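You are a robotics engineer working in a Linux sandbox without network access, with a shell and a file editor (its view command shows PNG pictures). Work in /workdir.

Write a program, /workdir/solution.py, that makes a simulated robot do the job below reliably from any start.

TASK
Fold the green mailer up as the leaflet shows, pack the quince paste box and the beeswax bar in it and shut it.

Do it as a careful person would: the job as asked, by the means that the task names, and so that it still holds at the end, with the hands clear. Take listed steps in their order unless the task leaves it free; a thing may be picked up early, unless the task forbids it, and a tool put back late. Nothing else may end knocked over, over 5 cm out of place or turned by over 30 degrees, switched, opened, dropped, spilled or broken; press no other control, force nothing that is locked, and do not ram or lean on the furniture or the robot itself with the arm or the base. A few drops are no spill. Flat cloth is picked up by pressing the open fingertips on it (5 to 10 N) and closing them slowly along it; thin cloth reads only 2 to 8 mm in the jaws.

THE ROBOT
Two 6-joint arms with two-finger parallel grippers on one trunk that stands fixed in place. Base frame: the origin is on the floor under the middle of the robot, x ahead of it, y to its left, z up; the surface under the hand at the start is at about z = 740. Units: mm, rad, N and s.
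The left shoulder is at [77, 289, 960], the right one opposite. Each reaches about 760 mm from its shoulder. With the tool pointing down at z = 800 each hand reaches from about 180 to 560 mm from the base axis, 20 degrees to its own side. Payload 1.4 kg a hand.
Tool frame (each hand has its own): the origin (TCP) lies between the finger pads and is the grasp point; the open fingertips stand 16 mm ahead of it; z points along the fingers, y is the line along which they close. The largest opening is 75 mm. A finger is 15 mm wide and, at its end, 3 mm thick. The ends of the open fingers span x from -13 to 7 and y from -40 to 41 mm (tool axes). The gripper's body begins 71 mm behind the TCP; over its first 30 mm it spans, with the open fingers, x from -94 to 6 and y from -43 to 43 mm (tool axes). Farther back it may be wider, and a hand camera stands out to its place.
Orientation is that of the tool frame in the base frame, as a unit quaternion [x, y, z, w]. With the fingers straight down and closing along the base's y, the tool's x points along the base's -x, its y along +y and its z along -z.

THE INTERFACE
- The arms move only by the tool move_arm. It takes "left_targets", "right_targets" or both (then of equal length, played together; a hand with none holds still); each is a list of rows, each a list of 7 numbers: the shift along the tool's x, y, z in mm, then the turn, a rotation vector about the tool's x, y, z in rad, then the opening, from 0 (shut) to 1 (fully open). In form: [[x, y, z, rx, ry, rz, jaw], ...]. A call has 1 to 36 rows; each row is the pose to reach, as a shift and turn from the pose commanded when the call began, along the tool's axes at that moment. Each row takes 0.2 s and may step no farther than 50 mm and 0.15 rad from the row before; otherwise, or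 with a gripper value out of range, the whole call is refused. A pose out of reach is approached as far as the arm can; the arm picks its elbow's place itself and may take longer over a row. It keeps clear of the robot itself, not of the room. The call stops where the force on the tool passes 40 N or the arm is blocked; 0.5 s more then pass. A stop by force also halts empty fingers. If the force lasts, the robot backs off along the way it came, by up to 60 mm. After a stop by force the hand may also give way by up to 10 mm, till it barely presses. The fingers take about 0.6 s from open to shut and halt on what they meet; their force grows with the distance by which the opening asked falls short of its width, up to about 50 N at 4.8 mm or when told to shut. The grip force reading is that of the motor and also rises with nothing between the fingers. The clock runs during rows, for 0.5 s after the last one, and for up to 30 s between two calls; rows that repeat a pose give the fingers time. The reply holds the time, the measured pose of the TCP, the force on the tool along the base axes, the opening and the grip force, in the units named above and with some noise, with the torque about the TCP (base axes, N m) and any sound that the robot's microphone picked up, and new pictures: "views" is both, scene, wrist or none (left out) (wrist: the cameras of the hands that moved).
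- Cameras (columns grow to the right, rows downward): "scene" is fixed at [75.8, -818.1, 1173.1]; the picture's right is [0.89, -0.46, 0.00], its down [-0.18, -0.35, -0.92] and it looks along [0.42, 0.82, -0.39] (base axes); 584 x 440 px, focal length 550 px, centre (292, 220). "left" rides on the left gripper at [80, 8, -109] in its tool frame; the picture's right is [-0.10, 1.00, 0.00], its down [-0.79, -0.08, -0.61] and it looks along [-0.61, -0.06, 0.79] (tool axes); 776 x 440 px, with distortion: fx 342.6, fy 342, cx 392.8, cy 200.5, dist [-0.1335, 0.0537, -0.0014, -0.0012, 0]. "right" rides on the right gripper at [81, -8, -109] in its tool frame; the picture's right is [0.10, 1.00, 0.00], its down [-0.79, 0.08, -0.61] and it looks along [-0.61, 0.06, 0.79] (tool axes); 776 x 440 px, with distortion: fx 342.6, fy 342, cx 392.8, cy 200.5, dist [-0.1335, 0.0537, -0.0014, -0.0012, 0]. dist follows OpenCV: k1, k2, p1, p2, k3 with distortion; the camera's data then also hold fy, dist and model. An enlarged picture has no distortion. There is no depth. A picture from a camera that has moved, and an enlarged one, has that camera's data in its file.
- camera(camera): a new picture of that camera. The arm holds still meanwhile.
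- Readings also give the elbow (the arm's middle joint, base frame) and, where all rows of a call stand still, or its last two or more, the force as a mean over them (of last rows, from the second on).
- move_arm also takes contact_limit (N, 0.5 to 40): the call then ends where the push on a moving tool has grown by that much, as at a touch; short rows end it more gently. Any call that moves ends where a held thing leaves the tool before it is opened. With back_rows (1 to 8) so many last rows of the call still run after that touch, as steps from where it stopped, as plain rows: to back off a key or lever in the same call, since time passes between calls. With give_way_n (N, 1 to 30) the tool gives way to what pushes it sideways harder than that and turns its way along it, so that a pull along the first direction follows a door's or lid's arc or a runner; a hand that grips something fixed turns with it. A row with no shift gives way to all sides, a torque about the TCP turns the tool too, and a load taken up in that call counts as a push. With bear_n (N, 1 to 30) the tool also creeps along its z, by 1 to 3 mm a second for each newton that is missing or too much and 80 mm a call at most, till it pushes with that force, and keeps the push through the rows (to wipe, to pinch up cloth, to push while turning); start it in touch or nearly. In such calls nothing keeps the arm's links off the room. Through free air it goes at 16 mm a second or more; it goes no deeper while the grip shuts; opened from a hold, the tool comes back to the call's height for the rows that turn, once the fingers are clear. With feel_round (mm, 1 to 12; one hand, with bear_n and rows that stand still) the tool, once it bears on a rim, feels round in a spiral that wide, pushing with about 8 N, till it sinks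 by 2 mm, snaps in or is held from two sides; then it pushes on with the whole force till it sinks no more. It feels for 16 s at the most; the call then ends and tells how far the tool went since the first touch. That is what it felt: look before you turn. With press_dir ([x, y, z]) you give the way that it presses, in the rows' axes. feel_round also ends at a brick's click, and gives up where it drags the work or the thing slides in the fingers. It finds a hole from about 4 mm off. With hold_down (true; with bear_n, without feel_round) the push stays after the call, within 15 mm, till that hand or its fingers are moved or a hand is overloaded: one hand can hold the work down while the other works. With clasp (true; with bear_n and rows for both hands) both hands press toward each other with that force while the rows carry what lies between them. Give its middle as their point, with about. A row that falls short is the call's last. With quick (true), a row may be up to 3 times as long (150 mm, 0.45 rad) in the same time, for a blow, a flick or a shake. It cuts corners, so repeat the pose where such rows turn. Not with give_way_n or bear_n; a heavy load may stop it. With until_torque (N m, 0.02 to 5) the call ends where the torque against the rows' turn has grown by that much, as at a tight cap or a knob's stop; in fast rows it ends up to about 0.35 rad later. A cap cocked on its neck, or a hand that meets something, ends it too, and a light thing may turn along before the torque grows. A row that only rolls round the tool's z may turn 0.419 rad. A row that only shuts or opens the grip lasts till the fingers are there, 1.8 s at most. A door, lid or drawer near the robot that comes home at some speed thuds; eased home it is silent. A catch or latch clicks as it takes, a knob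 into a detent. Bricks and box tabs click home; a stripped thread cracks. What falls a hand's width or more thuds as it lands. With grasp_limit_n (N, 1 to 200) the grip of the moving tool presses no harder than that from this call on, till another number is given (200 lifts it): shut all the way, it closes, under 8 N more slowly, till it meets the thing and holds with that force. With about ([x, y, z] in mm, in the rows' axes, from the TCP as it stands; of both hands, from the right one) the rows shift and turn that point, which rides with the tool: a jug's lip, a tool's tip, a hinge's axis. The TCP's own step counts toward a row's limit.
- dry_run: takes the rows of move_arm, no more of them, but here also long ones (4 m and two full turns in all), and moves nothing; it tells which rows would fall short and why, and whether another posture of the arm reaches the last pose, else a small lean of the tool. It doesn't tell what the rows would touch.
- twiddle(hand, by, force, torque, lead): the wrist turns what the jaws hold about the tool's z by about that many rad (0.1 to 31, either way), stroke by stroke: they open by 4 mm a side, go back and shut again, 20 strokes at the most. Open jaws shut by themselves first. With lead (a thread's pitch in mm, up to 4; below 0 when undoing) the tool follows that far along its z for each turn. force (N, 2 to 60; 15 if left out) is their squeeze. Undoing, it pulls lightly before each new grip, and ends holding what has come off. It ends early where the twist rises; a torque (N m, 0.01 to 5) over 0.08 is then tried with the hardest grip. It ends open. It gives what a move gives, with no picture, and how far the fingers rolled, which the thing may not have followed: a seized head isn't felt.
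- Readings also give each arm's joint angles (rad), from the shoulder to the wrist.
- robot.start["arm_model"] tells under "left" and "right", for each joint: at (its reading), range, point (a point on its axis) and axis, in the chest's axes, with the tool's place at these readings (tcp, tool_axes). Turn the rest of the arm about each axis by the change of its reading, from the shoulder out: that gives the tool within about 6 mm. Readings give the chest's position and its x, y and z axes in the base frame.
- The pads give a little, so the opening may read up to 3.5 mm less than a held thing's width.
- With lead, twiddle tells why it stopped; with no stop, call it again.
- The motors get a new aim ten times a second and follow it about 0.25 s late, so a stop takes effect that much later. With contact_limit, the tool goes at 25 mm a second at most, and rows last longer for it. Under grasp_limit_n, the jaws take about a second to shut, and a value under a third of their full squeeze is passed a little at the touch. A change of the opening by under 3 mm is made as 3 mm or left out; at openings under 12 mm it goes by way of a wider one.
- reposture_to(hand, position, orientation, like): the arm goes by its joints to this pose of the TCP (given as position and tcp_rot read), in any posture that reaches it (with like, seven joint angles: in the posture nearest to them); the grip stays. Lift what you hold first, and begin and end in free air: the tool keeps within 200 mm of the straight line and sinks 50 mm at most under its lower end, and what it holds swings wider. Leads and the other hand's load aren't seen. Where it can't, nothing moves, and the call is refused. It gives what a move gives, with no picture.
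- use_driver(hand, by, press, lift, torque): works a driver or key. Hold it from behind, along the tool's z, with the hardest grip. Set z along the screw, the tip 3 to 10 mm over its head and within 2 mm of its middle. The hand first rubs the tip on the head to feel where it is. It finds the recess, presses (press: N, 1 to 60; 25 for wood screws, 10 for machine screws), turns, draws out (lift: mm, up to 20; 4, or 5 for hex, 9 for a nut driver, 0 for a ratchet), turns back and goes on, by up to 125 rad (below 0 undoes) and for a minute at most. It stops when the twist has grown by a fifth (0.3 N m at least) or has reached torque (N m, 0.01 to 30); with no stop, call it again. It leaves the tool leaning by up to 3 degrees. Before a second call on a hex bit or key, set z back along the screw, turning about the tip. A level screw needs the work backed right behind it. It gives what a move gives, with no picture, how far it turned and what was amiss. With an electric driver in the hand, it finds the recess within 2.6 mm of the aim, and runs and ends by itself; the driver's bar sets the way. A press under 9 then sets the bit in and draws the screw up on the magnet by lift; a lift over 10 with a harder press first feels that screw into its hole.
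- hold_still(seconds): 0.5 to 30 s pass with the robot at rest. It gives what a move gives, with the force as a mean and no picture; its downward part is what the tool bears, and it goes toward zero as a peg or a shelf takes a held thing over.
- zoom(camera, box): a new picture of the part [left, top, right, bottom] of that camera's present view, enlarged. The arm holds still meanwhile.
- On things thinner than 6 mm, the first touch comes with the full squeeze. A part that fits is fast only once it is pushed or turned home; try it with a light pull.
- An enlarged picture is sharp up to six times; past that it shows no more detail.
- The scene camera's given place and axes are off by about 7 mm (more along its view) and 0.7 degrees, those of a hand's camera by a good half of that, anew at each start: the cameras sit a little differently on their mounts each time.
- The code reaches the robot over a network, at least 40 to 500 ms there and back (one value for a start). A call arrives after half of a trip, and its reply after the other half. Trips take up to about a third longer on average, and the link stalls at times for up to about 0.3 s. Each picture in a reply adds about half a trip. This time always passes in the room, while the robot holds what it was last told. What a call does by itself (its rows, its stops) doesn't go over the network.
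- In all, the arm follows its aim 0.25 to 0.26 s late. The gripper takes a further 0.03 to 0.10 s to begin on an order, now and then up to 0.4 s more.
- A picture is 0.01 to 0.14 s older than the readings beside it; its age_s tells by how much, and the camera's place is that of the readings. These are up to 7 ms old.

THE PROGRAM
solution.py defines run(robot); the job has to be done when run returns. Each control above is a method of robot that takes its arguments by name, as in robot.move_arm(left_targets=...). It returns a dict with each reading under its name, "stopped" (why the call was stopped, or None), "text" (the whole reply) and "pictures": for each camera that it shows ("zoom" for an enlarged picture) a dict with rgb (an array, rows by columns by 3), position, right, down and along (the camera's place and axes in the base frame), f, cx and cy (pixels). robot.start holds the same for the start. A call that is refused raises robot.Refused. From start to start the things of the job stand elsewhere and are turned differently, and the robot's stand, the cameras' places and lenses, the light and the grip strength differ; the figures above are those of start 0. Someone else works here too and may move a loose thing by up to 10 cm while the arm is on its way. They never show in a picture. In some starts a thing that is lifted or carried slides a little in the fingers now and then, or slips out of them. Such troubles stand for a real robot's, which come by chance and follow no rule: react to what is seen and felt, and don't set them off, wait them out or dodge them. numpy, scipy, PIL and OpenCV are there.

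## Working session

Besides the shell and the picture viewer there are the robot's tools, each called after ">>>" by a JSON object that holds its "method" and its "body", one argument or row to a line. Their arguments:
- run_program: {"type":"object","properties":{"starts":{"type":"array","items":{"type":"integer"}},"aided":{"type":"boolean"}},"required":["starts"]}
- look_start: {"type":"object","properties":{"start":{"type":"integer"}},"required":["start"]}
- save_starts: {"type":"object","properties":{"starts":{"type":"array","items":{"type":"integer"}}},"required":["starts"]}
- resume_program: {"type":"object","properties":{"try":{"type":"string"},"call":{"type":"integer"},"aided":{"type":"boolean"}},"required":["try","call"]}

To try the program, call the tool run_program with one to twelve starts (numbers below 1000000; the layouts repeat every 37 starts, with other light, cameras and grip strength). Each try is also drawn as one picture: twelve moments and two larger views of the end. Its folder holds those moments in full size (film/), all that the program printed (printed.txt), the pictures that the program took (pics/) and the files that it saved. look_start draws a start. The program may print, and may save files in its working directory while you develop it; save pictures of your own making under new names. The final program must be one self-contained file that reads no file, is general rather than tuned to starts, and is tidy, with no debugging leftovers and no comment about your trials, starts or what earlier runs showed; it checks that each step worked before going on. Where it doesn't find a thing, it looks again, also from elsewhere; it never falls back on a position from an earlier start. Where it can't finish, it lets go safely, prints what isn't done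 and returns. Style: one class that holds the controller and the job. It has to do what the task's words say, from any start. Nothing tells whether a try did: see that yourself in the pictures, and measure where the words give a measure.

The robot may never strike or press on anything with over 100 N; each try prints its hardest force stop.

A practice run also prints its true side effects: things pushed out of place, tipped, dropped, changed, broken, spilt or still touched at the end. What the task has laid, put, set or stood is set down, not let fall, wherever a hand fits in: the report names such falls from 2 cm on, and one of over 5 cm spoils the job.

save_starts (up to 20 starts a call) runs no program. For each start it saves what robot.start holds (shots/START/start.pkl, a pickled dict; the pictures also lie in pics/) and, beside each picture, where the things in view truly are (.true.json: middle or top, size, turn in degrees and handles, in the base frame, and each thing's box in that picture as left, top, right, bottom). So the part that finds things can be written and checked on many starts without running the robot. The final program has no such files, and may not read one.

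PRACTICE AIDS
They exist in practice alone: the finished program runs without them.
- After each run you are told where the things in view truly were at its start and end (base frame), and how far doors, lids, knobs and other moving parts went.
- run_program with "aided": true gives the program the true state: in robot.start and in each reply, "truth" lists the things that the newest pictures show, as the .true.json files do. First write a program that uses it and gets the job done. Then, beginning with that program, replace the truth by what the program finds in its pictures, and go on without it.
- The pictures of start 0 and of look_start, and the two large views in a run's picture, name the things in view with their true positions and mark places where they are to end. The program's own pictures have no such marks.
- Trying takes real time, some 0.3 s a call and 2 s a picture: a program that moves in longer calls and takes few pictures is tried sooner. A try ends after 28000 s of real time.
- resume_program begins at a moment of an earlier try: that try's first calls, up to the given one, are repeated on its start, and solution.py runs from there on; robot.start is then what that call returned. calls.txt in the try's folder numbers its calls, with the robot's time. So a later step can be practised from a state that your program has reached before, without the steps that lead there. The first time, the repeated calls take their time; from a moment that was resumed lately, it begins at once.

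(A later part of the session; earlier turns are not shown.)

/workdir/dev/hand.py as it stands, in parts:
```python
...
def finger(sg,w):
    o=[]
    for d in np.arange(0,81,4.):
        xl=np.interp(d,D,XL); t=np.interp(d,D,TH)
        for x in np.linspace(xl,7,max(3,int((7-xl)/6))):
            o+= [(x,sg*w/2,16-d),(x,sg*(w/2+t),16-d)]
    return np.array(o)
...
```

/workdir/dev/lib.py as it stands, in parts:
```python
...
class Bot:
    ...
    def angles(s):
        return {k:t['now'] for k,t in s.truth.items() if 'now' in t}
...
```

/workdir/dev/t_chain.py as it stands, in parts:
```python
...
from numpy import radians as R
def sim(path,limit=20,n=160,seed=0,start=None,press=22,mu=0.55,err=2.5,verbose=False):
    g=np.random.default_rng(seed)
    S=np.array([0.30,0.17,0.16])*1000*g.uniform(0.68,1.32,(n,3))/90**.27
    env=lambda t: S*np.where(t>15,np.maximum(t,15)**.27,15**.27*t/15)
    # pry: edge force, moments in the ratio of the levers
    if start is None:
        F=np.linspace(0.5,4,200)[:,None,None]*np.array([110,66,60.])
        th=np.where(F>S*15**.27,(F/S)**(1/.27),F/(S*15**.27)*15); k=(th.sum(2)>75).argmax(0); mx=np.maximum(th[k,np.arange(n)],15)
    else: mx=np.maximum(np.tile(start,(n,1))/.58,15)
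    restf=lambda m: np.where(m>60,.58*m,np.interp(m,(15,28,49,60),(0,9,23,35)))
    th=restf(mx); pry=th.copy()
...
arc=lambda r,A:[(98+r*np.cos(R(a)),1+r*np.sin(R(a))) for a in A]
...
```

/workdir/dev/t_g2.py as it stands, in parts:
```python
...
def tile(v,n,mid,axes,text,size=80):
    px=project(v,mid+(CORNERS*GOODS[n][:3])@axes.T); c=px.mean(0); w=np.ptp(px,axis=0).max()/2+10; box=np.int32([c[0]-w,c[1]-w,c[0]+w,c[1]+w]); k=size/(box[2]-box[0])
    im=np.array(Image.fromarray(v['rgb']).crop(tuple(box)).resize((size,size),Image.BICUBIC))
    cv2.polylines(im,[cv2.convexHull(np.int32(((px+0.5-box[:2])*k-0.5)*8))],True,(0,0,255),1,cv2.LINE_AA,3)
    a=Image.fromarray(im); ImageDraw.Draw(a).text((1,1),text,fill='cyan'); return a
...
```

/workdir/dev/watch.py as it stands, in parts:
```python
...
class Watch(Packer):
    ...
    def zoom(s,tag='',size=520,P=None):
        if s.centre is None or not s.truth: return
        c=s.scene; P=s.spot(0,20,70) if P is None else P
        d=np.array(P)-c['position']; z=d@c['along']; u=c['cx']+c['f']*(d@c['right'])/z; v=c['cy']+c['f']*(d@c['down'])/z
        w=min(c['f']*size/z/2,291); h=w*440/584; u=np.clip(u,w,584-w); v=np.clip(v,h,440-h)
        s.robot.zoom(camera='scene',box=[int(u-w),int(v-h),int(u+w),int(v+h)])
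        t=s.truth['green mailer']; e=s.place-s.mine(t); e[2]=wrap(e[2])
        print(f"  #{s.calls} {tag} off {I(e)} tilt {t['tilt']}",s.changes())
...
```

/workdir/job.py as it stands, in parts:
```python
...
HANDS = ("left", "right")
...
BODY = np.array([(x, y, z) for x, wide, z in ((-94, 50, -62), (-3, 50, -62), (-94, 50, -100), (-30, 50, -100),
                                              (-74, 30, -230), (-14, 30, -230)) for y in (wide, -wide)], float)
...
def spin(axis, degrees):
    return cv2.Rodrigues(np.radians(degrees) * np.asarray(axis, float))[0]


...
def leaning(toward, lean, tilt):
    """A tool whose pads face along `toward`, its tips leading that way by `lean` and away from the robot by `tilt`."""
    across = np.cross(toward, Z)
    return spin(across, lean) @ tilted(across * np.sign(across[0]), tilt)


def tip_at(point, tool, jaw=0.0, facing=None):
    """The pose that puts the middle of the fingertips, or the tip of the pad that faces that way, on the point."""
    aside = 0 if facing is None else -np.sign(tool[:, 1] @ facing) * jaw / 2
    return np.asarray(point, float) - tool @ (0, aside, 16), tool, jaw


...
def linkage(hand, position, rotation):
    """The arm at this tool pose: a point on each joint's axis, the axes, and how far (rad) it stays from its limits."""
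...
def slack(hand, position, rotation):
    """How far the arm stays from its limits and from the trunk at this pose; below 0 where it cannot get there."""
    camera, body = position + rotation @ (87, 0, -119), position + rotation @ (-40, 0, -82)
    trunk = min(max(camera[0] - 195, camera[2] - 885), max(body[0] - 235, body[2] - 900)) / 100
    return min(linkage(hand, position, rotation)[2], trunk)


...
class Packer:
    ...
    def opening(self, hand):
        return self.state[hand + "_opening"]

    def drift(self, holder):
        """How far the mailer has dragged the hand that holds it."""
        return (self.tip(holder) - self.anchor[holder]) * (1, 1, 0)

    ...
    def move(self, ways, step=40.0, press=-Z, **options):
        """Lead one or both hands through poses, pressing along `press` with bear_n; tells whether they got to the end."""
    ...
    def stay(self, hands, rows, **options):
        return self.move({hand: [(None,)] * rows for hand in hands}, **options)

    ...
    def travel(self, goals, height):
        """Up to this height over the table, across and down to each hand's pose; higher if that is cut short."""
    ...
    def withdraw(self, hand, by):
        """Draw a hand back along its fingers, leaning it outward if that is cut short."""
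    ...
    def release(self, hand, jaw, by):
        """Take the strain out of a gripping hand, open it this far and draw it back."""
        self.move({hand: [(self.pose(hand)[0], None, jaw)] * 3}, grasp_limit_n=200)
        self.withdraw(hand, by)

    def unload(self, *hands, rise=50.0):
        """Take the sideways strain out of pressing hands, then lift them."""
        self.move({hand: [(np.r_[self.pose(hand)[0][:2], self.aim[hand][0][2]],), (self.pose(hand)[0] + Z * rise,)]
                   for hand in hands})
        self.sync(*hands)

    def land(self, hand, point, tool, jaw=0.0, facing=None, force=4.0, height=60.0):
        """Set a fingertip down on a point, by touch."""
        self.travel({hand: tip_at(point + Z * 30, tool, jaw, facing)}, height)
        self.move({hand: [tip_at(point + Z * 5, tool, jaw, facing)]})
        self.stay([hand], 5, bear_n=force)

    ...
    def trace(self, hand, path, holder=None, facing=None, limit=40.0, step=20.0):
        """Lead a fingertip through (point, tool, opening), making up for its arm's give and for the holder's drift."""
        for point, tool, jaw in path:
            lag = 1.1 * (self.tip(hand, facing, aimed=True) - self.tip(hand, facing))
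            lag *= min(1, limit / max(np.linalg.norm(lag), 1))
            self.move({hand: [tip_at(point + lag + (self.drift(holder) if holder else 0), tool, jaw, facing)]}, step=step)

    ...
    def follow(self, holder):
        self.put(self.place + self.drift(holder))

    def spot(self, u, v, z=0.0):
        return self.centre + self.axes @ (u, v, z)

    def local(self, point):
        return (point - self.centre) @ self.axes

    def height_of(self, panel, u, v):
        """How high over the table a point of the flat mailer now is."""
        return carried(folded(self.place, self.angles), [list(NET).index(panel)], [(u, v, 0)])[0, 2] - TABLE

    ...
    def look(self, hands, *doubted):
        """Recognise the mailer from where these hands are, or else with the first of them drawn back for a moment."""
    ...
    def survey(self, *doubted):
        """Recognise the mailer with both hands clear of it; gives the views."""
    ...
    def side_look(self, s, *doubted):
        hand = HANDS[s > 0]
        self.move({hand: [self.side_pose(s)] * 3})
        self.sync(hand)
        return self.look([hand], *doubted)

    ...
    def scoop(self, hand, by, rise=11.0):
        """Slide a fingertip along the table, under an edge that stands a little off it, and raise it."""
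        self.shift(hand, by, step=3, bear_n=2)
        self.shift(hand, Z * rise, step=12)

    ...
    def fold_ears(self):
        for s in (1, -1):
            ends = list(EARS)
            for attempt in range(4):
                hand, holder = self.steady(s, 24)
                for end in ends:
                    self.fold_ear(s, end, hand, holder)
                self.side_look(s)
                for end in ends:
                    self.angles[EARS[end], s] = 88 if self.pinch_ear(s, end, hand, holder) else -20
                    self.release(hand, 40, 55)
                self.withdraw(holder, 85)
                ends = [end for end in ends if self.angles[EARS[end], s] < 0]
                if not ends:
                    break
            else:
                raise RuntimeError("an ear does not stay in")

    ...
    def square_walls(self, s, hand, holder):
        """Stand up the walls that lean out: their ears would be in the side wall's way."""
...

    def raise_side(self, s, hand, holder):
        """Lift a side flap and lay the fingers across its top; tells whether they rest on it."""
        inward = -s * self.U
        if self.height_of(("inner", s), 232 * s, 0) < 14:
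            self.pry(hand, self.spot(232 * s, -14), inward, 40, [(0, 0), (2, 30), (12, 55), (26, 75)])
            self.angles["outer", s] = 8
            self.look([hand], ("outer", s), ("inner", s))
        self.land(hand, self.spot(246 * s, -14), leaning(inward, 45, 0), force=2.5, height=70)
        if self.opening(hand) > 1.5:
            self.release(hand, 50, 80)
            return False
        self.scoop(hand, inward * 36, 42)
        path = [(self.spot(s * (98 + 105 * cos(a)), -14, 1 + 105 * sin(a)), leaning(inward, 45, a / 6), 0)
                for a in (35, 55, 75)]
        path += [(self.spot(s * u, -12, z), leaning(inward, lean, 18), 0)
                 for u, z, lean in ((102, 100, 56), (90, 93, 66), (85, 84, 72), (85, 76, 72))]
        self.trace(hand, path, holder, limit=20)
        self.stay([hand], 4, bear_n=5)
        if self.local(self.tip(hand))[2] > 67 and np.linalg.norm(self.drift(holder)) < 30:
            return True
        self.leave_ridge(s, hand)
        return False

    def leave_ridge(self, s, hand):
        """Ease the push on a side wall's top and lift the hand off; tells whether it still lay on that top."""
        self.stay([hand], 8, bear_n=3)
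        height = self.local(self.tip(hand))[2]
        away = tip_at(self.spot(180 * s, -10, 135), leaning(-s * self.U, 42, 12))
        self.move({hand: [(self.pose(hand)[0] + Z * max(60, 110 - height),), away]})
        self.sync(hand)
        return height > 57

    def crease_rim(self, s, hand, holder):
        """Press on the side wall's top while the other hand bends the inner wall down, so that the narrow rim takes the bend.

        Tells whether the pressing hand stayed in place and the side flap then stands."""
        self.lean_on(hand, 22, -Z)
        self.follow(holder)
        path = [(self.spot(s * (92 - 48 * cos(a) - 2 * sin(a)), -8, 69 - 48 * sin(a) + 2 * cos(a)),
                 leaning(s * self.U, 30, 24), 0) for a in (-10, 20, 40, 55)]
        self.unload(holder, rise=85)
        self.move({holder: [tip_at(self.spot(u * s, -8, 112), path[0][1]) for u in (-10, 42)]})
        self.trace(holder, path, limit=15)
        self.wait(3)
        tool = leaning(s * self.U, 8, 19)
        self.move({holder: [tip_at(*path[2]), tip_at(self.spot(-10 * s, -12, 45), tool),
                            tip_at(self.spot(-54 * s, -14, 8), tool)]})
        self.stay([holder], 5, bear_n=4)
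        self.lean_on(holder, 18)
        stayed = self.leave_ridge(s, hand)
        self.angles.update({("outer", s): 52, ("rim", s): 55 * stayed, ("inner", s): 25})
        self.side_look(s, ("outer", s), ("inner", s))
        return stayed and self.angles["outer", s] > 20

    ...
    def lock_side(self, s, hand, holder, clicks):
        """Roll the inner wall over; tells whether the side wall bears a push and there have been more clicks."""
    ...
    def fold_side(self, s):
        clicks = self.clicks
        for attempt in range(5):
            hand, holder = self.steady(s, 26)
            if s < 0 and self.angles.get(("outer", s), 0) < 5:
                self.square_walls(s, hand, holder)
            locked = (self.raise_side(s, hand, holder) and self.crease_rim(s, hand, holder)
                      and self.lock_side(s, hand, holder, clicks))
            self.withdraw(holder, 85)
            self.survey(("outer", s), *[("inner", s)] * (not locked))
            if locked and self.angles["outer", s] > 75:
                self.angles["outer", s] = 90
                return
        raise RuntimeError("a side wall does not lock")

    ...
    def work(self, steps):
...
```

```bash
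cd /workdir && sed -i 's/S=np.array(\[0.30,0.17,0.16\])\*1000\*g.uniform(0.68,1.32,(n,3))/S=np.array(SS)*1000*g.uniform(0.72,1.28,(n,3))/; s/def sim(path,/def sim(path,SS=(0.2,0.26,0.21),/' dev/t_chain.py && cat > /tmp/c.py <<'E'
import sys; sys.path.insert(0,'/workdir/dev')
from t_chain import *
old=[(212,-8),(212,42)]+arc(105,(35,55,75))+[(102,100),(90,93),(85,84),(85,76)]
for SS in ((0.2,0.26,0.21),(0.16,0.24,0.19)):
    pry,out=sim(old,SS,verbose=True); print('pry',np.percentile(pry,(5,50,95),axis=0).round().T.tolist())
    print('bad',(out[-2][0][:,0]<85).mean())
E
python3 /tmp/c.py | sed 's/\.0//g'
```

```text
go [212.  42.] outer [18. 21. 29.] rim [0. 0. 0.] inner [0. 0. 3.] tip [[212, 212, 212], [42, 42, 42]] Fu [-0.  0.]
go [1841096465  61.22552582] outer [29. 32. 35.] rim [0. 2. 4.] inner [0. 2. 7.] tip [[184, 185, 186], [61, 61, 61]] Fu [0.5 1.1]
go [158.22552582  871096465] outer [46. 48. 52.] rim [3. 6. 9.] inner [ 3.  6. 13.] tip [[159, 160, 161], [86, 86, 87]] Fu [1.4 2.1]
go [125.17599974 102.42221176] outer [66. 68. 72.] rim [ 5.  7. 10.] inner [ 5.  7. 13.] tip [[125, 126, 127], [102, 103, 104]] Fu [1.9 2.4]
go [102. 100.] outer [72. 80. 85.] rim [ 5.  8. 13.] inner [ 5.  8. 17.] tip [[101, 102, 102], [101, 103, 104]] Fu [2.1 2.5]
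go [90. 93.] outer [72. 90. 90.] rim [ 7. 11. 17.] inner [ 7. 11. 19.] tip [[90, 92, 94], [94, 95, 97]] Fu [3.  3.8]
go [85. 84.] outer [71. 88. 90.] rim [12. 22. 41.] inner [12. 19. 51.] tip [[80, 84, 89], [85, 88, 90]] Fu [2.7 5. ]
go [85. 76.] outer [69. 82. 88.] rim [13. 38. 67.] inner [14. 40. 80.] tip [[76, 79, 85], [76, 77, 81]] Fu [0.5 4.1]
bear 5 outer [68. 81. 88.] rim [11. 31. 60.] inner [ 9. 32. 72.] tip [[79, 82, 86], [78, 83, 85]] Fu [1.5 5.5]
bear 22 outer [10. 61. 84.] rim [ 1. 59. 98.] inner [ 9. 37. 77.] tip [[75, 80, 87], [32, 72, 77]] Fu [1.2 2.1]
pry [[21, 29, 36], [0, 0, 0], [0, 0, 3]]
bad 0.23125
go [212.  42.] outer [22. 25. 32.] rim [0. 0. 0.] inner [0. 0. 0.] tip [[212, 212, 212], [42, 42, 42]] Fu [-0.  0.]
go [1841096465  61.22552582] outer [33. 34. 36.] rim [0. 1. 3.] inner [0. 1. 3.] tip [[184, 185, 186], [61, 61, 61]] Fu [0.3 0.7]
go [158.22552582  871096465] outer [48. 50. 53.] rim [2. 5. 8.] inner [3. 5. 8.] tip [[159, 160, 160], [86, 86, 87]] Fu [0.9 1.5]
go [125.17599974 102.42221176] outer [67. 69. 72.] rim [4. 6. 9.] inner [ 4.  6. 10.] tip [[125, 126, 127], [102, 103, 104]] Fu [1.5 1.9]
go [102. 100.] outer [81. 82. 85.] rim [ 4.  7. 10.] inner [ 4.  7. 11.] tip [[102, 102, 102], [101, 102, 103]] Fu [1.7 2. ]
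go [90. 93.] outer [90. 90. 90.] rim [ 7. 11. 16.] inner [ 7. 11. 16.] tip [[91, 92, 94], [94, 95, 97]] Fu [2.7 3.4]
go [85. 84.] outer [89. 90. 90.] rim [12. 22. 40.] inner [12. 20. 45.] tip [[81, 84, 89], [86, 88, 90]] Fu [2.5 4.6]
go [85. 76.] outer [82. 83. 89.] rim [14. 38. 65.] inner [14. 42. 79.] tip [[76, 79, 85], [76, 77, 81]] Fu [0.1 3.2]
bear 5 outer [82. 83. 89.] rim [10. 30. 59.] inner [10. 34. 71.] tip [[79, 81, 85], [79, 83, 85]] Fu [1.  4.6]
bear 22 outer [56. 69. 85.] rim [14. 59. 98.] inner [ 9. 38. 81.] tip [[75, 81, 86], [63, 72, 77]] Fu [0.9 1.8]
pry [[25, 32, 37], [0, 0, 0], [0, 0, 0]]
bad 0.16875
```

```bash
cd /workdir && cat > /tmp/c.py <<'E'
import sys; sys.path.insert(0,'/workdir/dev')
from t_chain import *
from multiprocessing import Pool
pre=[(212,-8),(212,42)]
ra=lambda *ra:[arc(r,[a])[0] for r,a in ra]
C={'old':(pre+arc(105,(35,55,75))+[(102,100),(90,93),(85,84),(85,76)],20),
'A':(pre+ra((102,35),(94,55),(87,75))+[(100,86),(90,86),(82,82),(80,76)],28),
'B':(pre+ra((100,35),(90,55),(82,75))+[(99,81),(88,82),(80,79),(79,76)],30),
'C':(pre+ra((100,35),(90,55),(84,75))+[(99,84),(88,88),(77,85),(72,76)],28),
'D':(pre+arc(105,(35,55,75))+[(100,100),(84,97),(73,87),(69,76)],22),
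'E':(pre+ra((102,35),(96,55),(91,75))+[(99,90),(86,91),(76,85),(73,76)],25),
'F':(pre+ra((100,35),(90,55),(84,75))+[(99,84),(90,86),(81,84),(77,77)],25),
}
def f(a):
    k,SS,st=a; p,l=C[k]
    pry,out=sim(p,SS,l,n=200,start=st)
    o=out[-1]; b=out[-2]
    P=lambda x,q:np.percentile(x,q).round().astype(int).tolist()
    return f"{k:4}{SS} {st} at5N outer {P(b[0][:,0],(1,5,50))} z {P(b[1][:,1],(5,50,95))} | end outer {P(o[0][:,0],(1,5,50))} rim {P(o[0][:,1],(5,50))} u {P(o[1][:,0],(5,50,95))} bad {(o[0][:,0]<78).mean():.2f} Fmax {P(np.max([-x[2][:,0] for x in out],0),(50,95))}"
with Pool(2) as p:
    for r in p.imap(f,[(k,SS,None) for SS in ((0.2,0.26,0.21),(0.22,0.2,0.16)) for k in C]): print(r)
E
python3 /tmp/c.py
```

```text
old (0.2, 0.26, 0.21) None at5N outer [72, 82, 88] z [79, 83, 85] | end outer [23, 67, 84] rim [15, 61] u [74, 81, 86] bad 0.15 Fmax [3, 5]
A   (0.2, 0.26, 0.21) None at5N outer [87, 90, 90] z [76, 79, 84] | end outer [65, 71, 90] rim [28, 64] u [57, 63, 71] bad 0.07 Fmax [9, 12]
B   (0.2, 0.26, 0.21) None at5N outer [76, 82, 90] z [74, 77, 82] | end outer [54, 66, 90] rim [32, 61] u [52, 56, 73] bad 0.18 Fmax [11, 17]
C   (0.2, 0.26, 0.21) None at5N outer [81, 84, 90] z [76, 78, 81] | end outer [63, 69, 90] rim [22, 58] u [48, 62, 66] bad 0.14 Fmax [8, 11]
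D   (0.2, 0.26, 0.21) None at5N outer [82, 87, 90] z [76, 79, 82] | end outer [37, 65, 90] rim [19, 57] u [60, 64, 67] bad 0.11 Fmax [3, 5]
E   (0.2, 0.26, 0.21) None at5N outer [86, 89, 90] z [76, 79, 81] | end outer [65, 70, 90] rim [22, 60] u [54, 61, 66] bad 0.09 Fmax [7, 9]
F   (0.2, 0.26, 0.21) None at5N outer [86, 90, 90] z [76, 79, 83] | end outer [65, 68, 90] rim [27, 60] u [55, 59, 68] bad 0.11 Fmax [9, 14]
old (0.22, 0.2, 0.16) None at5N outer [24, 48, 75] z [59, 76, 82] | end outer [0, 0, 37] rim [-10, 50] u [79, 81, 86] bad 0.76 Fmax [3, 3]
A   (0.22, 0.2, 0.16) None at5N outer [14, 26, 90] z [37, 77, 80] | end outer [0, 0, 64] rim [-11, 61] u [60, 69, 80] bad 0.66 Fmax [6, 9]
B   (0.22, 0.2, 0.16) None at5N outer [12, 21, 86] z [35, 76, 78] | end outer [0, 0, 55] rim [-10, 63] u [52, 72, 79] bad 0.78 Fmax [8, 12]
C   (0.22, 0.2, 0.16) None at5N outer [13, 25, 89] z [36, 76, 80] | end outer [0, 0, 60] rim [-10, 60] u [59, 65, 72] bad 0.70 Fmax [6, 9]
D   (0.22, 0.2, 0.16) None at5N outer [24, 41, 85] z [51, 76, 80] | end outer [0, 0, 39] rim [-10, 47] u [62, 65, 69] bad 0.71 Fmax [3, 4]
E   (0.22, 0.2, 0.16) None at5N outer [17, 33, 90] z [42, 76, 79] | end outer [0, 0, 62] rim [-9, 56] u [59, 66, 73] bad 0.69 Fmax [5, 7]
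F   (0.22, 0.2, 0.16) None at5N outer [13, 25, 90] z [37, 76, 80] | end outer [0, 0, 61] rim [-10, 60] u [55, 67, 77] bad 0.69 Fmax [6, 10]
```

```bash
cd /workdir && cat > dev/t_chain.py <<'E'
"""2-D quasi-static model of the side flap and a closed finger. path: (u, z, lean, lag limit)."""
import numpy as np
from numpy import radians as R
def sim(path,SS=(0.2,0.26,0.21),n=200,seed=0,start=None,mu=0.55,err=2.5,verbose=False,way=(0,-1)):
    g=np.random.default_rng(seed); I=np.arange(n)
    S=np.array(SS)*1000*g.uniform(0.72,1.28,(n,3))/90**.27
    env=lambda t: S*np.where(t>15,np.maximum(t,15)**.27,15**.27*t/15)
    restf=lambda m: np.interp(m,(15,28,49,60,160),(0,9,23,35,93))
    mx=np.interp(np.tile(start if start is not None else (0,3,17),(n,1)),(0,9,23,35,93),(15,28,49,60,160)); th=restf(mx)
    L=np.array([65.1,6.9,62]); off=g.normal(0,err,(n,2))*(1,0.7); dl=g.normal(0,1.5,n)
    tip=np.tile(path[0][:2],(n,1))+off*(1,0); aim=tip.copy(); lean=path[0][2]; slip=np.zeros((4,n)); last=np.full((4,n),np.nan); out=[]
    K=np.array([.42,.8])
    for p in list(path[1:])+[5,22]:
        a0,l0=aim.copy(),lean; N=1500
        if not np.isscalar(p):
            lag=1.1*(aim-tip); lag*=np.minimum(1,p[3]/np.maximum(np.linalg.norm(lag,axis=1),1))[:,None]; a1=np.array(p[:2])+off*(1,p[1]>10)+lag
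        for i in range(N):
            if not np.isscalar(p): f=min(1,i/N*1.25); aim=a0+(a1-a0)*f; lean=l0+(p[2]-l0)*f
            else: aim=aim+0.004*(p+K[1]*(aim-tip)[:,1])[:,None]*np.array(way if p==5 else (0,-1))
            c=R(np.cumsum(th,1)); d=np.stack([np.cos(c),np.sin(c)],-1); J=np.concatenate([np.zeros((n,1,2)),np.cumsum(d*L[:,None],1)],1)+(98.2,1.5)
            ax=np.stack([np.sin(R(lean+dl)),np.cos(R(lean+dl))],1); up=np.stack([-ax[:,1],ax[:,0]],1); c0=tip+ax*2.5
            t=np.clip(((c0[:,None]-J[:,:3])*d).sum(2),0,L); q=J[:,:3]+d*t[...,None]; dist=np.linalg.norm(c0[:,None]-q,axis=2); j=dist.argmin(1)
            nrm=(c0-q[I,j])/dist[I,j][:,None]
            C=[(q[I,j],j,-nrm,np.maximum(0,4.5-dist[I,j]),np.stack([-nrm[:,1],nrm[:,0]],1),np.r_[0,65.1,72][j]+t[I,j])]
            for k in (1,2,3):
                a,b=((J[:,k]-tip)*ax).sum(1),((J[:,k]-tip)*up).sum(1); sg=np.sign(b)[:,None]
                w=np.interp(a,(0,23,45,78),(2.9,6.7,14.9,31))+1.5; sl=R(np.interp(a,(22,24,44,46),(9.4,20.4,20.4,26)))[:,None]
                C.append((J[:,k],np.full(n,k-1),sg*up*np.cos(sl)-ax*np.sin(sl),np.maximum(0,w-abs(b))*(a>2.5),-(ax*np.cos(sl)+sg*up*np.sin(sl)),a))
            T=np.zeros((n,3)); Ft=np.zeros((n,2))
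            for m,(pt,jj,nn,pen,tg,s) in enumerate(C):
                fn=8*pen; slip[m]=np.clip(slip[m]+np.nan_to_num(s-last[m]),-mu*fn/6,mu*fn/6); last[m]=s
                F=nn*fn[:,None]+tg*(6*slip[m])[:,None]; r=pt[:,None]-J[:,:3]; Ft+=F
                T+=(r[...,0]*F[:,None,1]-r[...,1]*F[:,None,0])*(np.arange(3)<=jj[:,None])
            mx=np.maximum(mx,th); rest=restf(mx); M=np.maximum(env(mx)*(th-rest)/(mx-rest),-.35*env(mx))
            th=th+np.clip((T-M)*np.array([6e-4,12e-4,12e-4]),-.12,.12); th[:,0]=np.clip(th[:,0],0,90); th[:,1]=np.minimum(th[:,1],98)
            tip=tip+0.04*(K*(aim-tip)-Ft); tip[:,1]=np.maximum(tip[:,1],0.5)
        out.append((th.copy(),tip-off,Ft.copy()))
        if verbose: print(np.round(p),'outer',P(th[:,0],(0,5,50)),'rim',P(th[:,1],(5,50,95)),'inner',P(th[:,2],(5,50,95)),'tip',P(tip[:,0]-off[:,0],(5,50,95)),P(tip[:,1]-off[:,1],(5,50,95)),'Fu',P(-Ft[:,0],(50,95)))
    return out
P=lambda x,q:np.percentile(x,q).round().astype(int).tolist()
ra=lambda *ra:[(98+r*np.cos(R(a)),1+r*np.sin(R(a)),l,20) for r,a,l in ra]
pre=[(246,1,45,0),(212,1,45,0),(212,42,45,0)]
old=pre+ra((105,35,45),(105,55,45),(105,75,45))+[(102,100,56,20),(90,93,66,20),(85,84,72,20),(85,76,72,20)]
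if __name__=='__main__':
    for SS in ((0.2,0.26,0.21),(0.2,0.22,0.17)):
        out=sim(old,SS,verbose=True); print('bad',(out[-1][0][:,0]<78).mean())
E
time python3 dev/t_chain.py
```

```text
[212   1  45   0] outer [0, 0, 1] rim [3, 4, 5] inner [18, 19, 20] tip [213, 213, 214] [-1, 1, 4] Fu [1, 1]
[212  42  45   0] outer [8, 8, 10] rim [6, 7, 9] inner [21, 23, 24] tip [213, 213, 213] [41, 41, 41] Fu [0, 1]
[184.  61.  45.  20.] outer [18, 19, 22] rim [8, 11, 14] inner [24, 27, 32] tip [186, 187, 189] [61, 62, 62] Fu [2, 3]
[158.  87.  45.  20.] outer [36, 37, 40] rim [9, 13, 17] inner [25, 29, 36] tip [158, 159, 160] [88, 88, 89] Fu [2, 3]
[125. 102.  45.  20.] outer [54, 55, 59] rim [10, 14, 18] inner [26, 31, 38] tip [123, 124, 126] [103, 103, 104] Fu [2, 3]
[102 100  56  20] outer [60, 62, 68] rim [10, 17, 31] inner [26, 36, 51] tip [101, 101, 102] [101, 101, 103] Fu [2, 2]
[90 93 66 20] outer [60, 62, 69] rim [9, 18, 45] inner [24, 38, 66] tip [89, 89, 89] [93, 93, 94] Fu [2, 2]
[85 84 72 20] outer [57, 61, 67] rim [11, 20, 58] inner [26, 40, 80] tip [84, 84, 86] [84, 84, 89] Fu [2, 2]
[85 76 72 20] outer [54, 58, 65] rim [16, 30, 69] inner [30, 48, 91] tip [79, 84, 86] [76, 76, 83] Fu [2, 3]
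5 outer [52, 56, 64] rim [12, 28, 74] inner [26, 46, 99] tip [83, 84, 88] [69, 74, 86] Fu [2, 4]
22 outer [0, 0, 7] rim [12, 65, 98] inner [24, 79, 153] tip [77, 89, 99] [6, 17, 73] Fu [4, 8]
bad 0.67
[212   1  45   0] outer [0, 0, 1] rim [3, 4, 5] inner [18, 19, 21] tip [213, 213, 214] [-1, 1, 4] Fu [1, 1]
[212  42  45   0] outer [7, 8, 9] rim [6, 8, 9] inner [22, 23, 25] tip [213, 213, 213] [41, 41, 42] Fu [0, 1]
[184.  61.  45.  20.] outer [15, 17, 20] rim [9, 12, 16] inner [25, 29, 35] tip [186, 187, 188] [61, 62, 62] Fu [2, 2]
[158.  87.  45.  20.] outer [33, 35, 38] rim [11, 14, 19] inner [28, 33, 39] tip [158, 159, 159] [88, 88, 89] Fu [2, 3]
[125. 102.  45.  20.] outer [52, 54, 57] rim [12, 16, 21] inner [29, 34, 42] tip [124, 124, 126] [103, 103, 104] Fu [2, 2]
[102 100  56  20] outer [57, 61, 64] rim [14, 20, 32] inner [30, 41, 54] tip [101, 101, 102] [101, 101, 102] Fu [2, 2]
[90 93 66 20] outer [57, 61, 65] rim [12, 26, 46] inner [27, 52, 68] tip [89, 89, 90] [93, 93, 94] Fu [2, 2]
[85 84 72 20] outer [55, 60, 64] rim [15, 30, 59] inner [30, 62, 81] tip [84, 84, 85] [84, 84, 87] Fu [2, 2]
[85 76 72 20] outer [52, 56, 62] rim [16, 36, 69] inner [37, 70, 93] tip [81, 84, 85] [76, 76, 81] Fu [2, 2]
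5 outer [49, 53, 59] rim [16, 38, 78] inner [30, 76, 106] tip [83, 84, 86] [64, 69, 84] Fu [2, 2]
22 outer [0, 0, 0] rim [14, 73, 98] inner [43, 95, 163] tip [82, 89, 93] [7, 13, 69] Fu [4, 5]
bad 0.895
real	0m59.336s
user	0m58.645s
sys	0m0.056s
```

```bash
cd /workdir && cat > /tmp/c.py <<'E'
import sys; sys.path.insert(0,'/workdir/dev')
from t_chain import *
from multiprocessing import Pool
C={'old':old,
'E1':pre+ra((102,35,50),(96,55,55),(91,75,60))+[(99,90,64,20),(84,88,68,0),(76,82,72,0)],
'E2':pre+ra((100,35,50),(90,55,55),(82,75,60))+[(99,81,64,20),(80,85,68,0),(74,80,72,0)],
'G1':pre+ra((100,33,55),(66,45,62),(58,65,64),(58,88,66))+[(90,66,68,0),(84,82,70,0),(76,80,72,0)],
'G2':pre+ra((85,30,55),(62,42,60),(58,65,62),(58,88,64))+[(88,66,66,0),(80,82,70,0),(76,80,72,0)],
'G3':pre+ra((85,30,55),(70,45,60),(66,65,62),(68,88,64))+[(84,78,68,0),(76,80,72,0)],
}
def f(a):
    k,SS,st=a
    out=sim(C[k],SS,n=120,start=st)
    o=out[-1]; b=out[-2]
    return f"{k:4}{SS} {st} at5N outer {P(b[0][:,0],(1,10,50))} z {P(b[1][:,1],(5,50,95))} | end outer {P(o[0][:,0],(1,10,50))} rim {P(o[0][:,1],(5,50))} u {P(o[1][:,0],(5,50,95))} bad {(o[0][:,0]<78).mean():.2f} Fmax {P(np.max([-x[2][:,0] for x in out],0),(50,95))}"
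with Pool(2) as p:
    for r in p.imap(f,[(k,SS,None) for SS in ((0.13,0.26,0.22),(0.2,0.24,0.19)) for k in C]): print(r)
E
python3 /tmp/c.py
```

```text
old (0.13, 0.26, 0.22) None at5N outer [87, 90, 90] z [82, 84, 87] | end outer [73, 77, 87] rim [3, 54] u [75, 79, 97] bad 0.12 Fmax [3, 7]
E1  (0.13, 0.26, 0.22) None at5N outer [90, 90, 90] z [86, 88, 89] | end outer [80, 84, 90] rim [28, 59] u [72, 74, 79] bad 0.00 Fmax [3, 5]
E2  (0.13, 0.26, 0.22) None at5N outer [90, 90, 90] z [83, 84, 85] | end outer [90, 90, 90] rim [33, 62] u [73, 76, 81] bad 0.00 Fmax [6, 7]
G1  (0.13, 0.26, 0.22) None at5N outer [90, 90, 90] z [81, 81, 82] | end outer [77, 90, 90] rim [3, 53] u [78, 82, 97] bad 0.02 Fmax [7, 9]
G2  (0.13, 0.26, 0.22) None at5N outer [90, 90, 90] z [81, 82, 82] | end outer [78, 90, 90] rim [3, 56] u [77, 81, 96] bad 0.02 Fmax [7, 9]
G3  (0.13, 0.26, 0.22) None at5N outer [90, 90, 90] z [79, 80, 81] | end outer [67, 79, 90] rim [3, 44] u [78, 85, 99] bad 0.10 Fmax [7, 10]
old (0.2, 0.24, 0.19) None at5N outer [53, 56, 61] z [67, 71, 86] | end outer [0, 0, 0] rim [3, 68] u [78, 89, 98] bad 0.78 Fmax [4, 7]
E1  (0.2, 0.24, 0.19) None at5N outer [59, 62, 72] z [75, 82, 89] | end outer [0, 0, 35] rim [23, 68] u [74, 85, 101] bad 0.65 Fmax [4, 10]
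E2  (0.2, 0.24, 0.19) None at5N outer [31, 63, 79] z [71, 81, 84] | end outer [0, 0, 60] rim [21, 66] u [74, 82, 99] bad 0.55 Fmax [6, 11]
G1  (0.2, 0.24, 0.19) None at5N outer [0, 0, 90] z [63, 81, 82] | end outer [0, 0, 90] rim [-18, 51] u [73, 81, 96] bad 0.24 Fmax [7, 9]
G2  (0.2, 0.24, 0.19) None at5N outer [0, 90, 90] z [76, 81, 82] | end outer [0, 87, 90] rim [3, 57] u [77, 81, 96] bad 0.08 Fmax [6, 9]
G3  (0.2, 0.24, 0.19) None at5N outer [4, 90, 90] z [69, 80, 81] | end outer [0, 64, 90] rim [3, 50] u [77, 83, 99] bad 0.17 Fmax [7, 10]
```

```bash
cd /workdir && cat > /tmp/c.py <<'E'
import sys; sys.path.insert(0,'/workdir/dev')
from t_chain import *
from multiprocessing import Pool
first=pre+ra((108,35,50),(108,58,55))+[(200,62,58,0)]
def second(z,u,r=57): return ra((80,24,60),(r,34,60),(r,62,62),(r,88,64))+[(88,68,66,0),(u+5,z,68,0),(u,z-4,72,0)]
C={'H88':first+second(88,75),'H85':first+second(85,72),
'G2b':pre+ra((85,30,55),(62,42,60),(58,65,62),(58,88,64))+[(88,68,66,0),(80,88,68,0),(75,84,72,0)],
'G5':pre+ra((105,33,55),(100,50,62),(62,52,64),(57,70,64),(57,88,64))+[(88,68,66,0),(80,88,68,0),(75,84,72,0)],
'R':[(230,30,60,0)]+second(88,75),
}
def f(a):
    k,SS,st=a
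    out=sim(C[k],SS,n=120,start=st)
    o=out[-1]; b=out[-2]
    return f"{k:4}{SS} {st} at5N outer {P(b[0][:,0],(1,10,50))} z {P(b[1][:,1],(5,50,95))} | end outer {P(o[0][:,0],(1,10,50))} rim {P(o[0][:,1],(5,50))} u {P(o[1][:,0],(5,50,95))} bad {(o[0][:,0]<78).mean():.2f} Fmax {P(np.max([-x[2][:,0] for x in out],0),(50,95))}"
SS=((0.13,0.26,0.22),(0.2,0.24,0.19))
with Pool(2) as p:
    for r in p.imap(f,[(k,S,None) for S in SS for k in C if k!='R']+[('R',S,st) for S in SS for st in ((52,34,73),(52,58,25),(31,23,45))]): print(r)
E
python3 /tmp/c.py
```

```text
H88 (0.13, 0.26, 0.22) None at5N outer [90, 90, 90] z [85, 86, 87] | end outer [84, 88, 90] rim [29, 60] u [71, 74, 78] bad 0.00 Fmax [5, 7]
H85 (0.13, 0.26, 0.22) None at5N outer [90, 90, 90] z [83, 84, 85] | end outer [90, 90, 90] rim [33, 63] u [72, 76, 80] bad 0.00 Fmax [6, 7]
G2b (0.13, 0.26, 0.22) None at5N outer [90, 90, 90] z [85, 86, 87] | end outer [84, 88, 90] rim [29, 60] u [71, 74, 78] bad 0.00 Fmax [5, 7]
G5  (0.13, 0.26, 0.22) None at5N outer [90, 90, 90] z [85, 86, 87] | end outer [84, 88, 90] rim [29, 60] u [71, 74, 78] bad 0.00 Fmax [5, 7]
H88 (0.2, 0.24, 0.19) None at5N outer [90, 90, 90] z [85, 86, 87] | end outer [77, 82, 88] rim [28, 61] u [73, 77, 82] bad 0.03 Fmax [5, 6]
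H85 (0.2, 0.24, 0.19) None at5N outer [90, 90, 90] z [82, 84, 85] | end outer [86, 90, 90] rim [32, 63] u [73, 75, 79] bad 0.00 Fmax [6, 7]
G2b (0.2, 0.24, 0.19) None at5N outer [0, 90, 90] z [82, 86, 87] | end outer [0, 80, 88] rim [25, 59] u [73, 77, 84] bad 0.08 Fmax [5, 7]
G5  (0.2, 0.24, 0.19) None at5N outer [0, 0, 90] z [64, 85, 87] | end outer [0, 0, 84] rim [-29, 47] u [71, 77, 103] bad 0.42 Fmax [5, 12]
R   (0.13, 0.26, 0.22) (52, 34, 73) at5N outer [48, 49, 50] z [62, 63, 65] | end outer [0, 0, 0] rim [46, 53] u [82, 83, 85] bad 1.00 Fmax [5, 6]
R   (0.13, 0.26, 0.22) (52, 58, 25) at5N outer [60, 61, 64] z [67, 69, 71] | end outer [0, 0, 9] rim [93, 98] u [83, 88, 99] bad 1.00 Fmax [5, 9]
R   (0.13, 0.26, 0.22) (31, 23, 45) at5N outer [72, 74, 77] z [73, 76, 79] | end outer [37, 50, 60] rim [47, 60] u [83, 92, 98] bad 0.98 Fmax [7, 10]
R   (0.2, 0.24, 0.19) (52, 34, 73) at5N outer [48, 49, 50] z [61, 63, 65] | end outer [0, 0, 0] rim [44, 52] u [82, 83, 85] bad 1.00 Fmax [5, 6]
R   (0.2, 0.24, 0.19) (52, 58, 25) at5N outer [57, 58, 61] z [67, 68, 70] | end outer [0, 0, 0] rim [89, 98] u [83, 85, 90] bad 1.00 Fmax [5, 7]
R   (0.2, 0.24, 0.19) (31, 23, 45) at5N outer [66, 68, 72] z [72, 74, 77] | end outer [14, 23, 45] rim [49, 70] u [90, 97, 101] bad 1.00 Fmax [9, 11]
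```

```bash
cd /workdir && python3 - <<'E'
s=open('job.py').read()
a=s.index('    def raise_side(self'); b=s.index('    def leave_ridge(self')
s=s[:a]+'''    def side_way(self, s, *places):
        """Points and tools of a shut hand that works on a side flap, from (u, z, lean, tilt)."""
        return [(self.spot(s * u, -12, z), leaning(-s * self.U, lean, tilt), 0) for u, z, lean, tilt in places]

    def lay_flat(self, s, hand, holder):
        """Hook a side flap that stands half bent, draw it outward and press it flat again."""
        path = self.side_way(s, (62, 135, 14, 18), (62, 70, 14, 18), (100, 70, 5, 18), (130, 62, -15, 15),
                             (165, 48, -25, 12), (195, 28, -25, 12), (214, 8, -20, 12))
        self.travel({hand: tip_at(*path[0])}, 135)
        self.trace(hand, path[1:], holder, limit=20)
        self.stay([hand], 15, bear_n=8)
        self.unload(hand, rise=125)
        self.angles.update({(name, s): 15 for name in ("outer", "rim", "inner")})
        self.side_look(s, ("outer", s), ("inner", s))

    def raise_side(self, s, hand, holder):
        """Lift a side flap, push its outer wall upright and lay the fingers across its top; tells whether they rest on it.

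        The fingers cross the top with an inward strain, or else the outer wall would spring back under them."""
        inward = -s * self.U
        if self.height_of(("inner", s), 232 * s, 0) < 14:
            self.pry(hand, self.spot(232 * s, -14), inward, 40, [(0, 0), (2, 30), (12, 55), (26, 75)])
            self.angles["outer", s] = 8
            self.look([hand], ("outer", s), ("inner", s))
        self.land(hand, self.spot(246 * s, -14), leaning(inward, 45, 0), force=2.5, height=70)
        if self.opening(hand) > 1.5:
            self.release(hand, 50, 80)
            return False
        self.scoop(hand, inward * 36, 42)
        self.trace(hand, self.side_way(s, (186, 63, 50, 6), (155, 93, 55, 9), (200, 62, 58, 9), (171, 34, 60, 9),
                                       (145, 33, 60, 9), (125, 51, 62, 12), (100, 58, 64, 15)), holder, limit=20)
        self.follow(holder)
        over = self.side_way(s, (88, 68, 66, 18), (77, 85, 68, 18), (73, 81, 72, 18))
        self.move({hand: [tip_at(*point) for point in over]}, step=4)
        self.stay([hand], 4, bear_n=5)
        if self.local(self.tip(hand))[2] > 67 and np.linalg.norm(self.drift(holder)) < 30:
            return True
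        self.leave_ridge(s, hand)
        return False

'''+s[b:]
old=s[s.index('            if s < 0 and self.angles.get(("outer", s), 0) < 5:'):s.index('            self.withdraw(holder, 85)\n            self.survey(("outer", s)')]
s=s.replace(old,'''            creased = self.angles.get(("outer", s), 0) > 75
            if not creased:
                if self.angles.get(("outer", s), 0) > 25:
                    self.lay_flat(s, hand, holder)
                if s < 0:
                    self.square_walls(s, hand, holder)
                creased = self.raise_side(s, hand, holder) and self.crease_rim(s, hand, holder)
            locked = creased and self.lock_side(s, hand, holder, clicks)
''')
s=s.replace('return stayed and self.angles["outer", s] > 20','return stayed and self.angles["outer", s] > 35')
open('job.py','w').write(s)
E
cat > dev/side_watch.py <<'E'
from watch import *
class W(Watch):
    tries=0; most=7
    ZOOM_TRACE=Watch.ZOOM_TRACE|{'raise_side','lay_flat'}
    def crease_rim(s,*a):
        r=super().crease_rim(*a); return r
    def lean_on(s,h,f,*a):
        super().lean_on(h,f,*a)
        if f==22: s.zoom('pressed')
    def wait(s,t):
        super().wait(t)
        if t==3: s.zoom('pushed')
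    def roll_side(s,*a):
        s.tries+=1
        if s.tries>s.most: raise RuntimeError('enough')
        return super().roll_side(*a)
E
cat > solution.py <<'E'
import sys
sys.path.insert(0,'/workdir/dev')
from side_watch import *
def run(robot):
    j=W(robot,('088_start34',369)); j.work([('side',lambda: j.fold_side(1))]); j.zoom('end')
E
cat > /tmp/t.py <<'E'
import sys; sys.path.insert(0,'/workdir')
from job import *
class P(Packer):
    def __init__(s): pass
p=P()
pts=((62, 135, 14, 18), (62, 70, 14, 18), (100, 70, 5, 18), (130, 62, -15, 15),(165, 48, -25, 12), (195, 28, -25, 12), (214, 8, -20, 12),(186, 63, 50, 6), (155, 93, 55, 9), (200, 62, 58, 9), (171, 34, 60, 9),(145, 33, 60, 9), (125, 51, 62, 12), (100, 58, 64, 15),(88, 68, 66, 18), (77, 85, 68, 18), (73, 81, 72, 18),(85,76,72,18))
for q in pts:
  m=[];zs=[]
  for cx in (385,420,455):
   for cy in (-25,25):
    for yaw in (-99,-81):
     for s in (1,-1):
      p.centre=np.array([cx,cy,740.]); p.axes=spin(Z,yaw); p.U,p.V=p.axes[:,0],p.axes[:,1]
      pos,R,_=tip_at(*p.side_way(s,q)[0]); m.append((linkage(HANDS[s>0],pos,R)[2],slack(HANDS[s>0],pos,R)))
      cam=np.array([(x,y,z) for x in (60,105) for y in (-35,35) for z in (-95,-140)])
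      zs.append(((pos+np.vstack([BODY,cam])@R.T)[:,2].min()-740))
  print(q,np.round(np.min(m,0),2),round(min(zs)))
E
python3 /tmp/t.py; python3 dev/t_fake.py | tail -3
```

```text
(62, 135, 14, 18) [0.8 0.8] 196
(62, 70, 14, 18) [1.02 0.42] 131
(100, 70, 5, 18) [0.94 0.38] 140
(130, 62, -15, 15) [0.59 0.45] 123
(165, 48, -25, 12) [0.47 0.47] 97
(195, 28, -25, 12) [0.62 0.43] 77
(214, 8, -20, 12) [0.82 0.39] 63
(186, 63, 50, 6) [0.49 0.35] 75
(155, 93, 55, 9) [0.57 0.33] 96
(200, 62, 58, 9) [0.44 0.25] 61
(171, 34, 60, 9) [0.48 0.29] 29
(145, 33, 60, 9) [0.48 0.34] 28
(125, 51, 62, 12) [0.44 0.31] 43
(100, 58, 64, 15) [0.43 0.3 ] 46
(88, 68, 66, 18) [0.38 0.27] 53
(77, 85, 68, 18) [0.37 0.28] 67
(73, 81, 72, 18) [0.18 0.18] 57
(85, 76, 72, 18) [0.16 0.16] 52
crease the tuck flap 367 calls 632 s 59 pics
fold the wings 419 calls 717 s 69 pics
shut the lid 446 calls 781 s 72 pics
```

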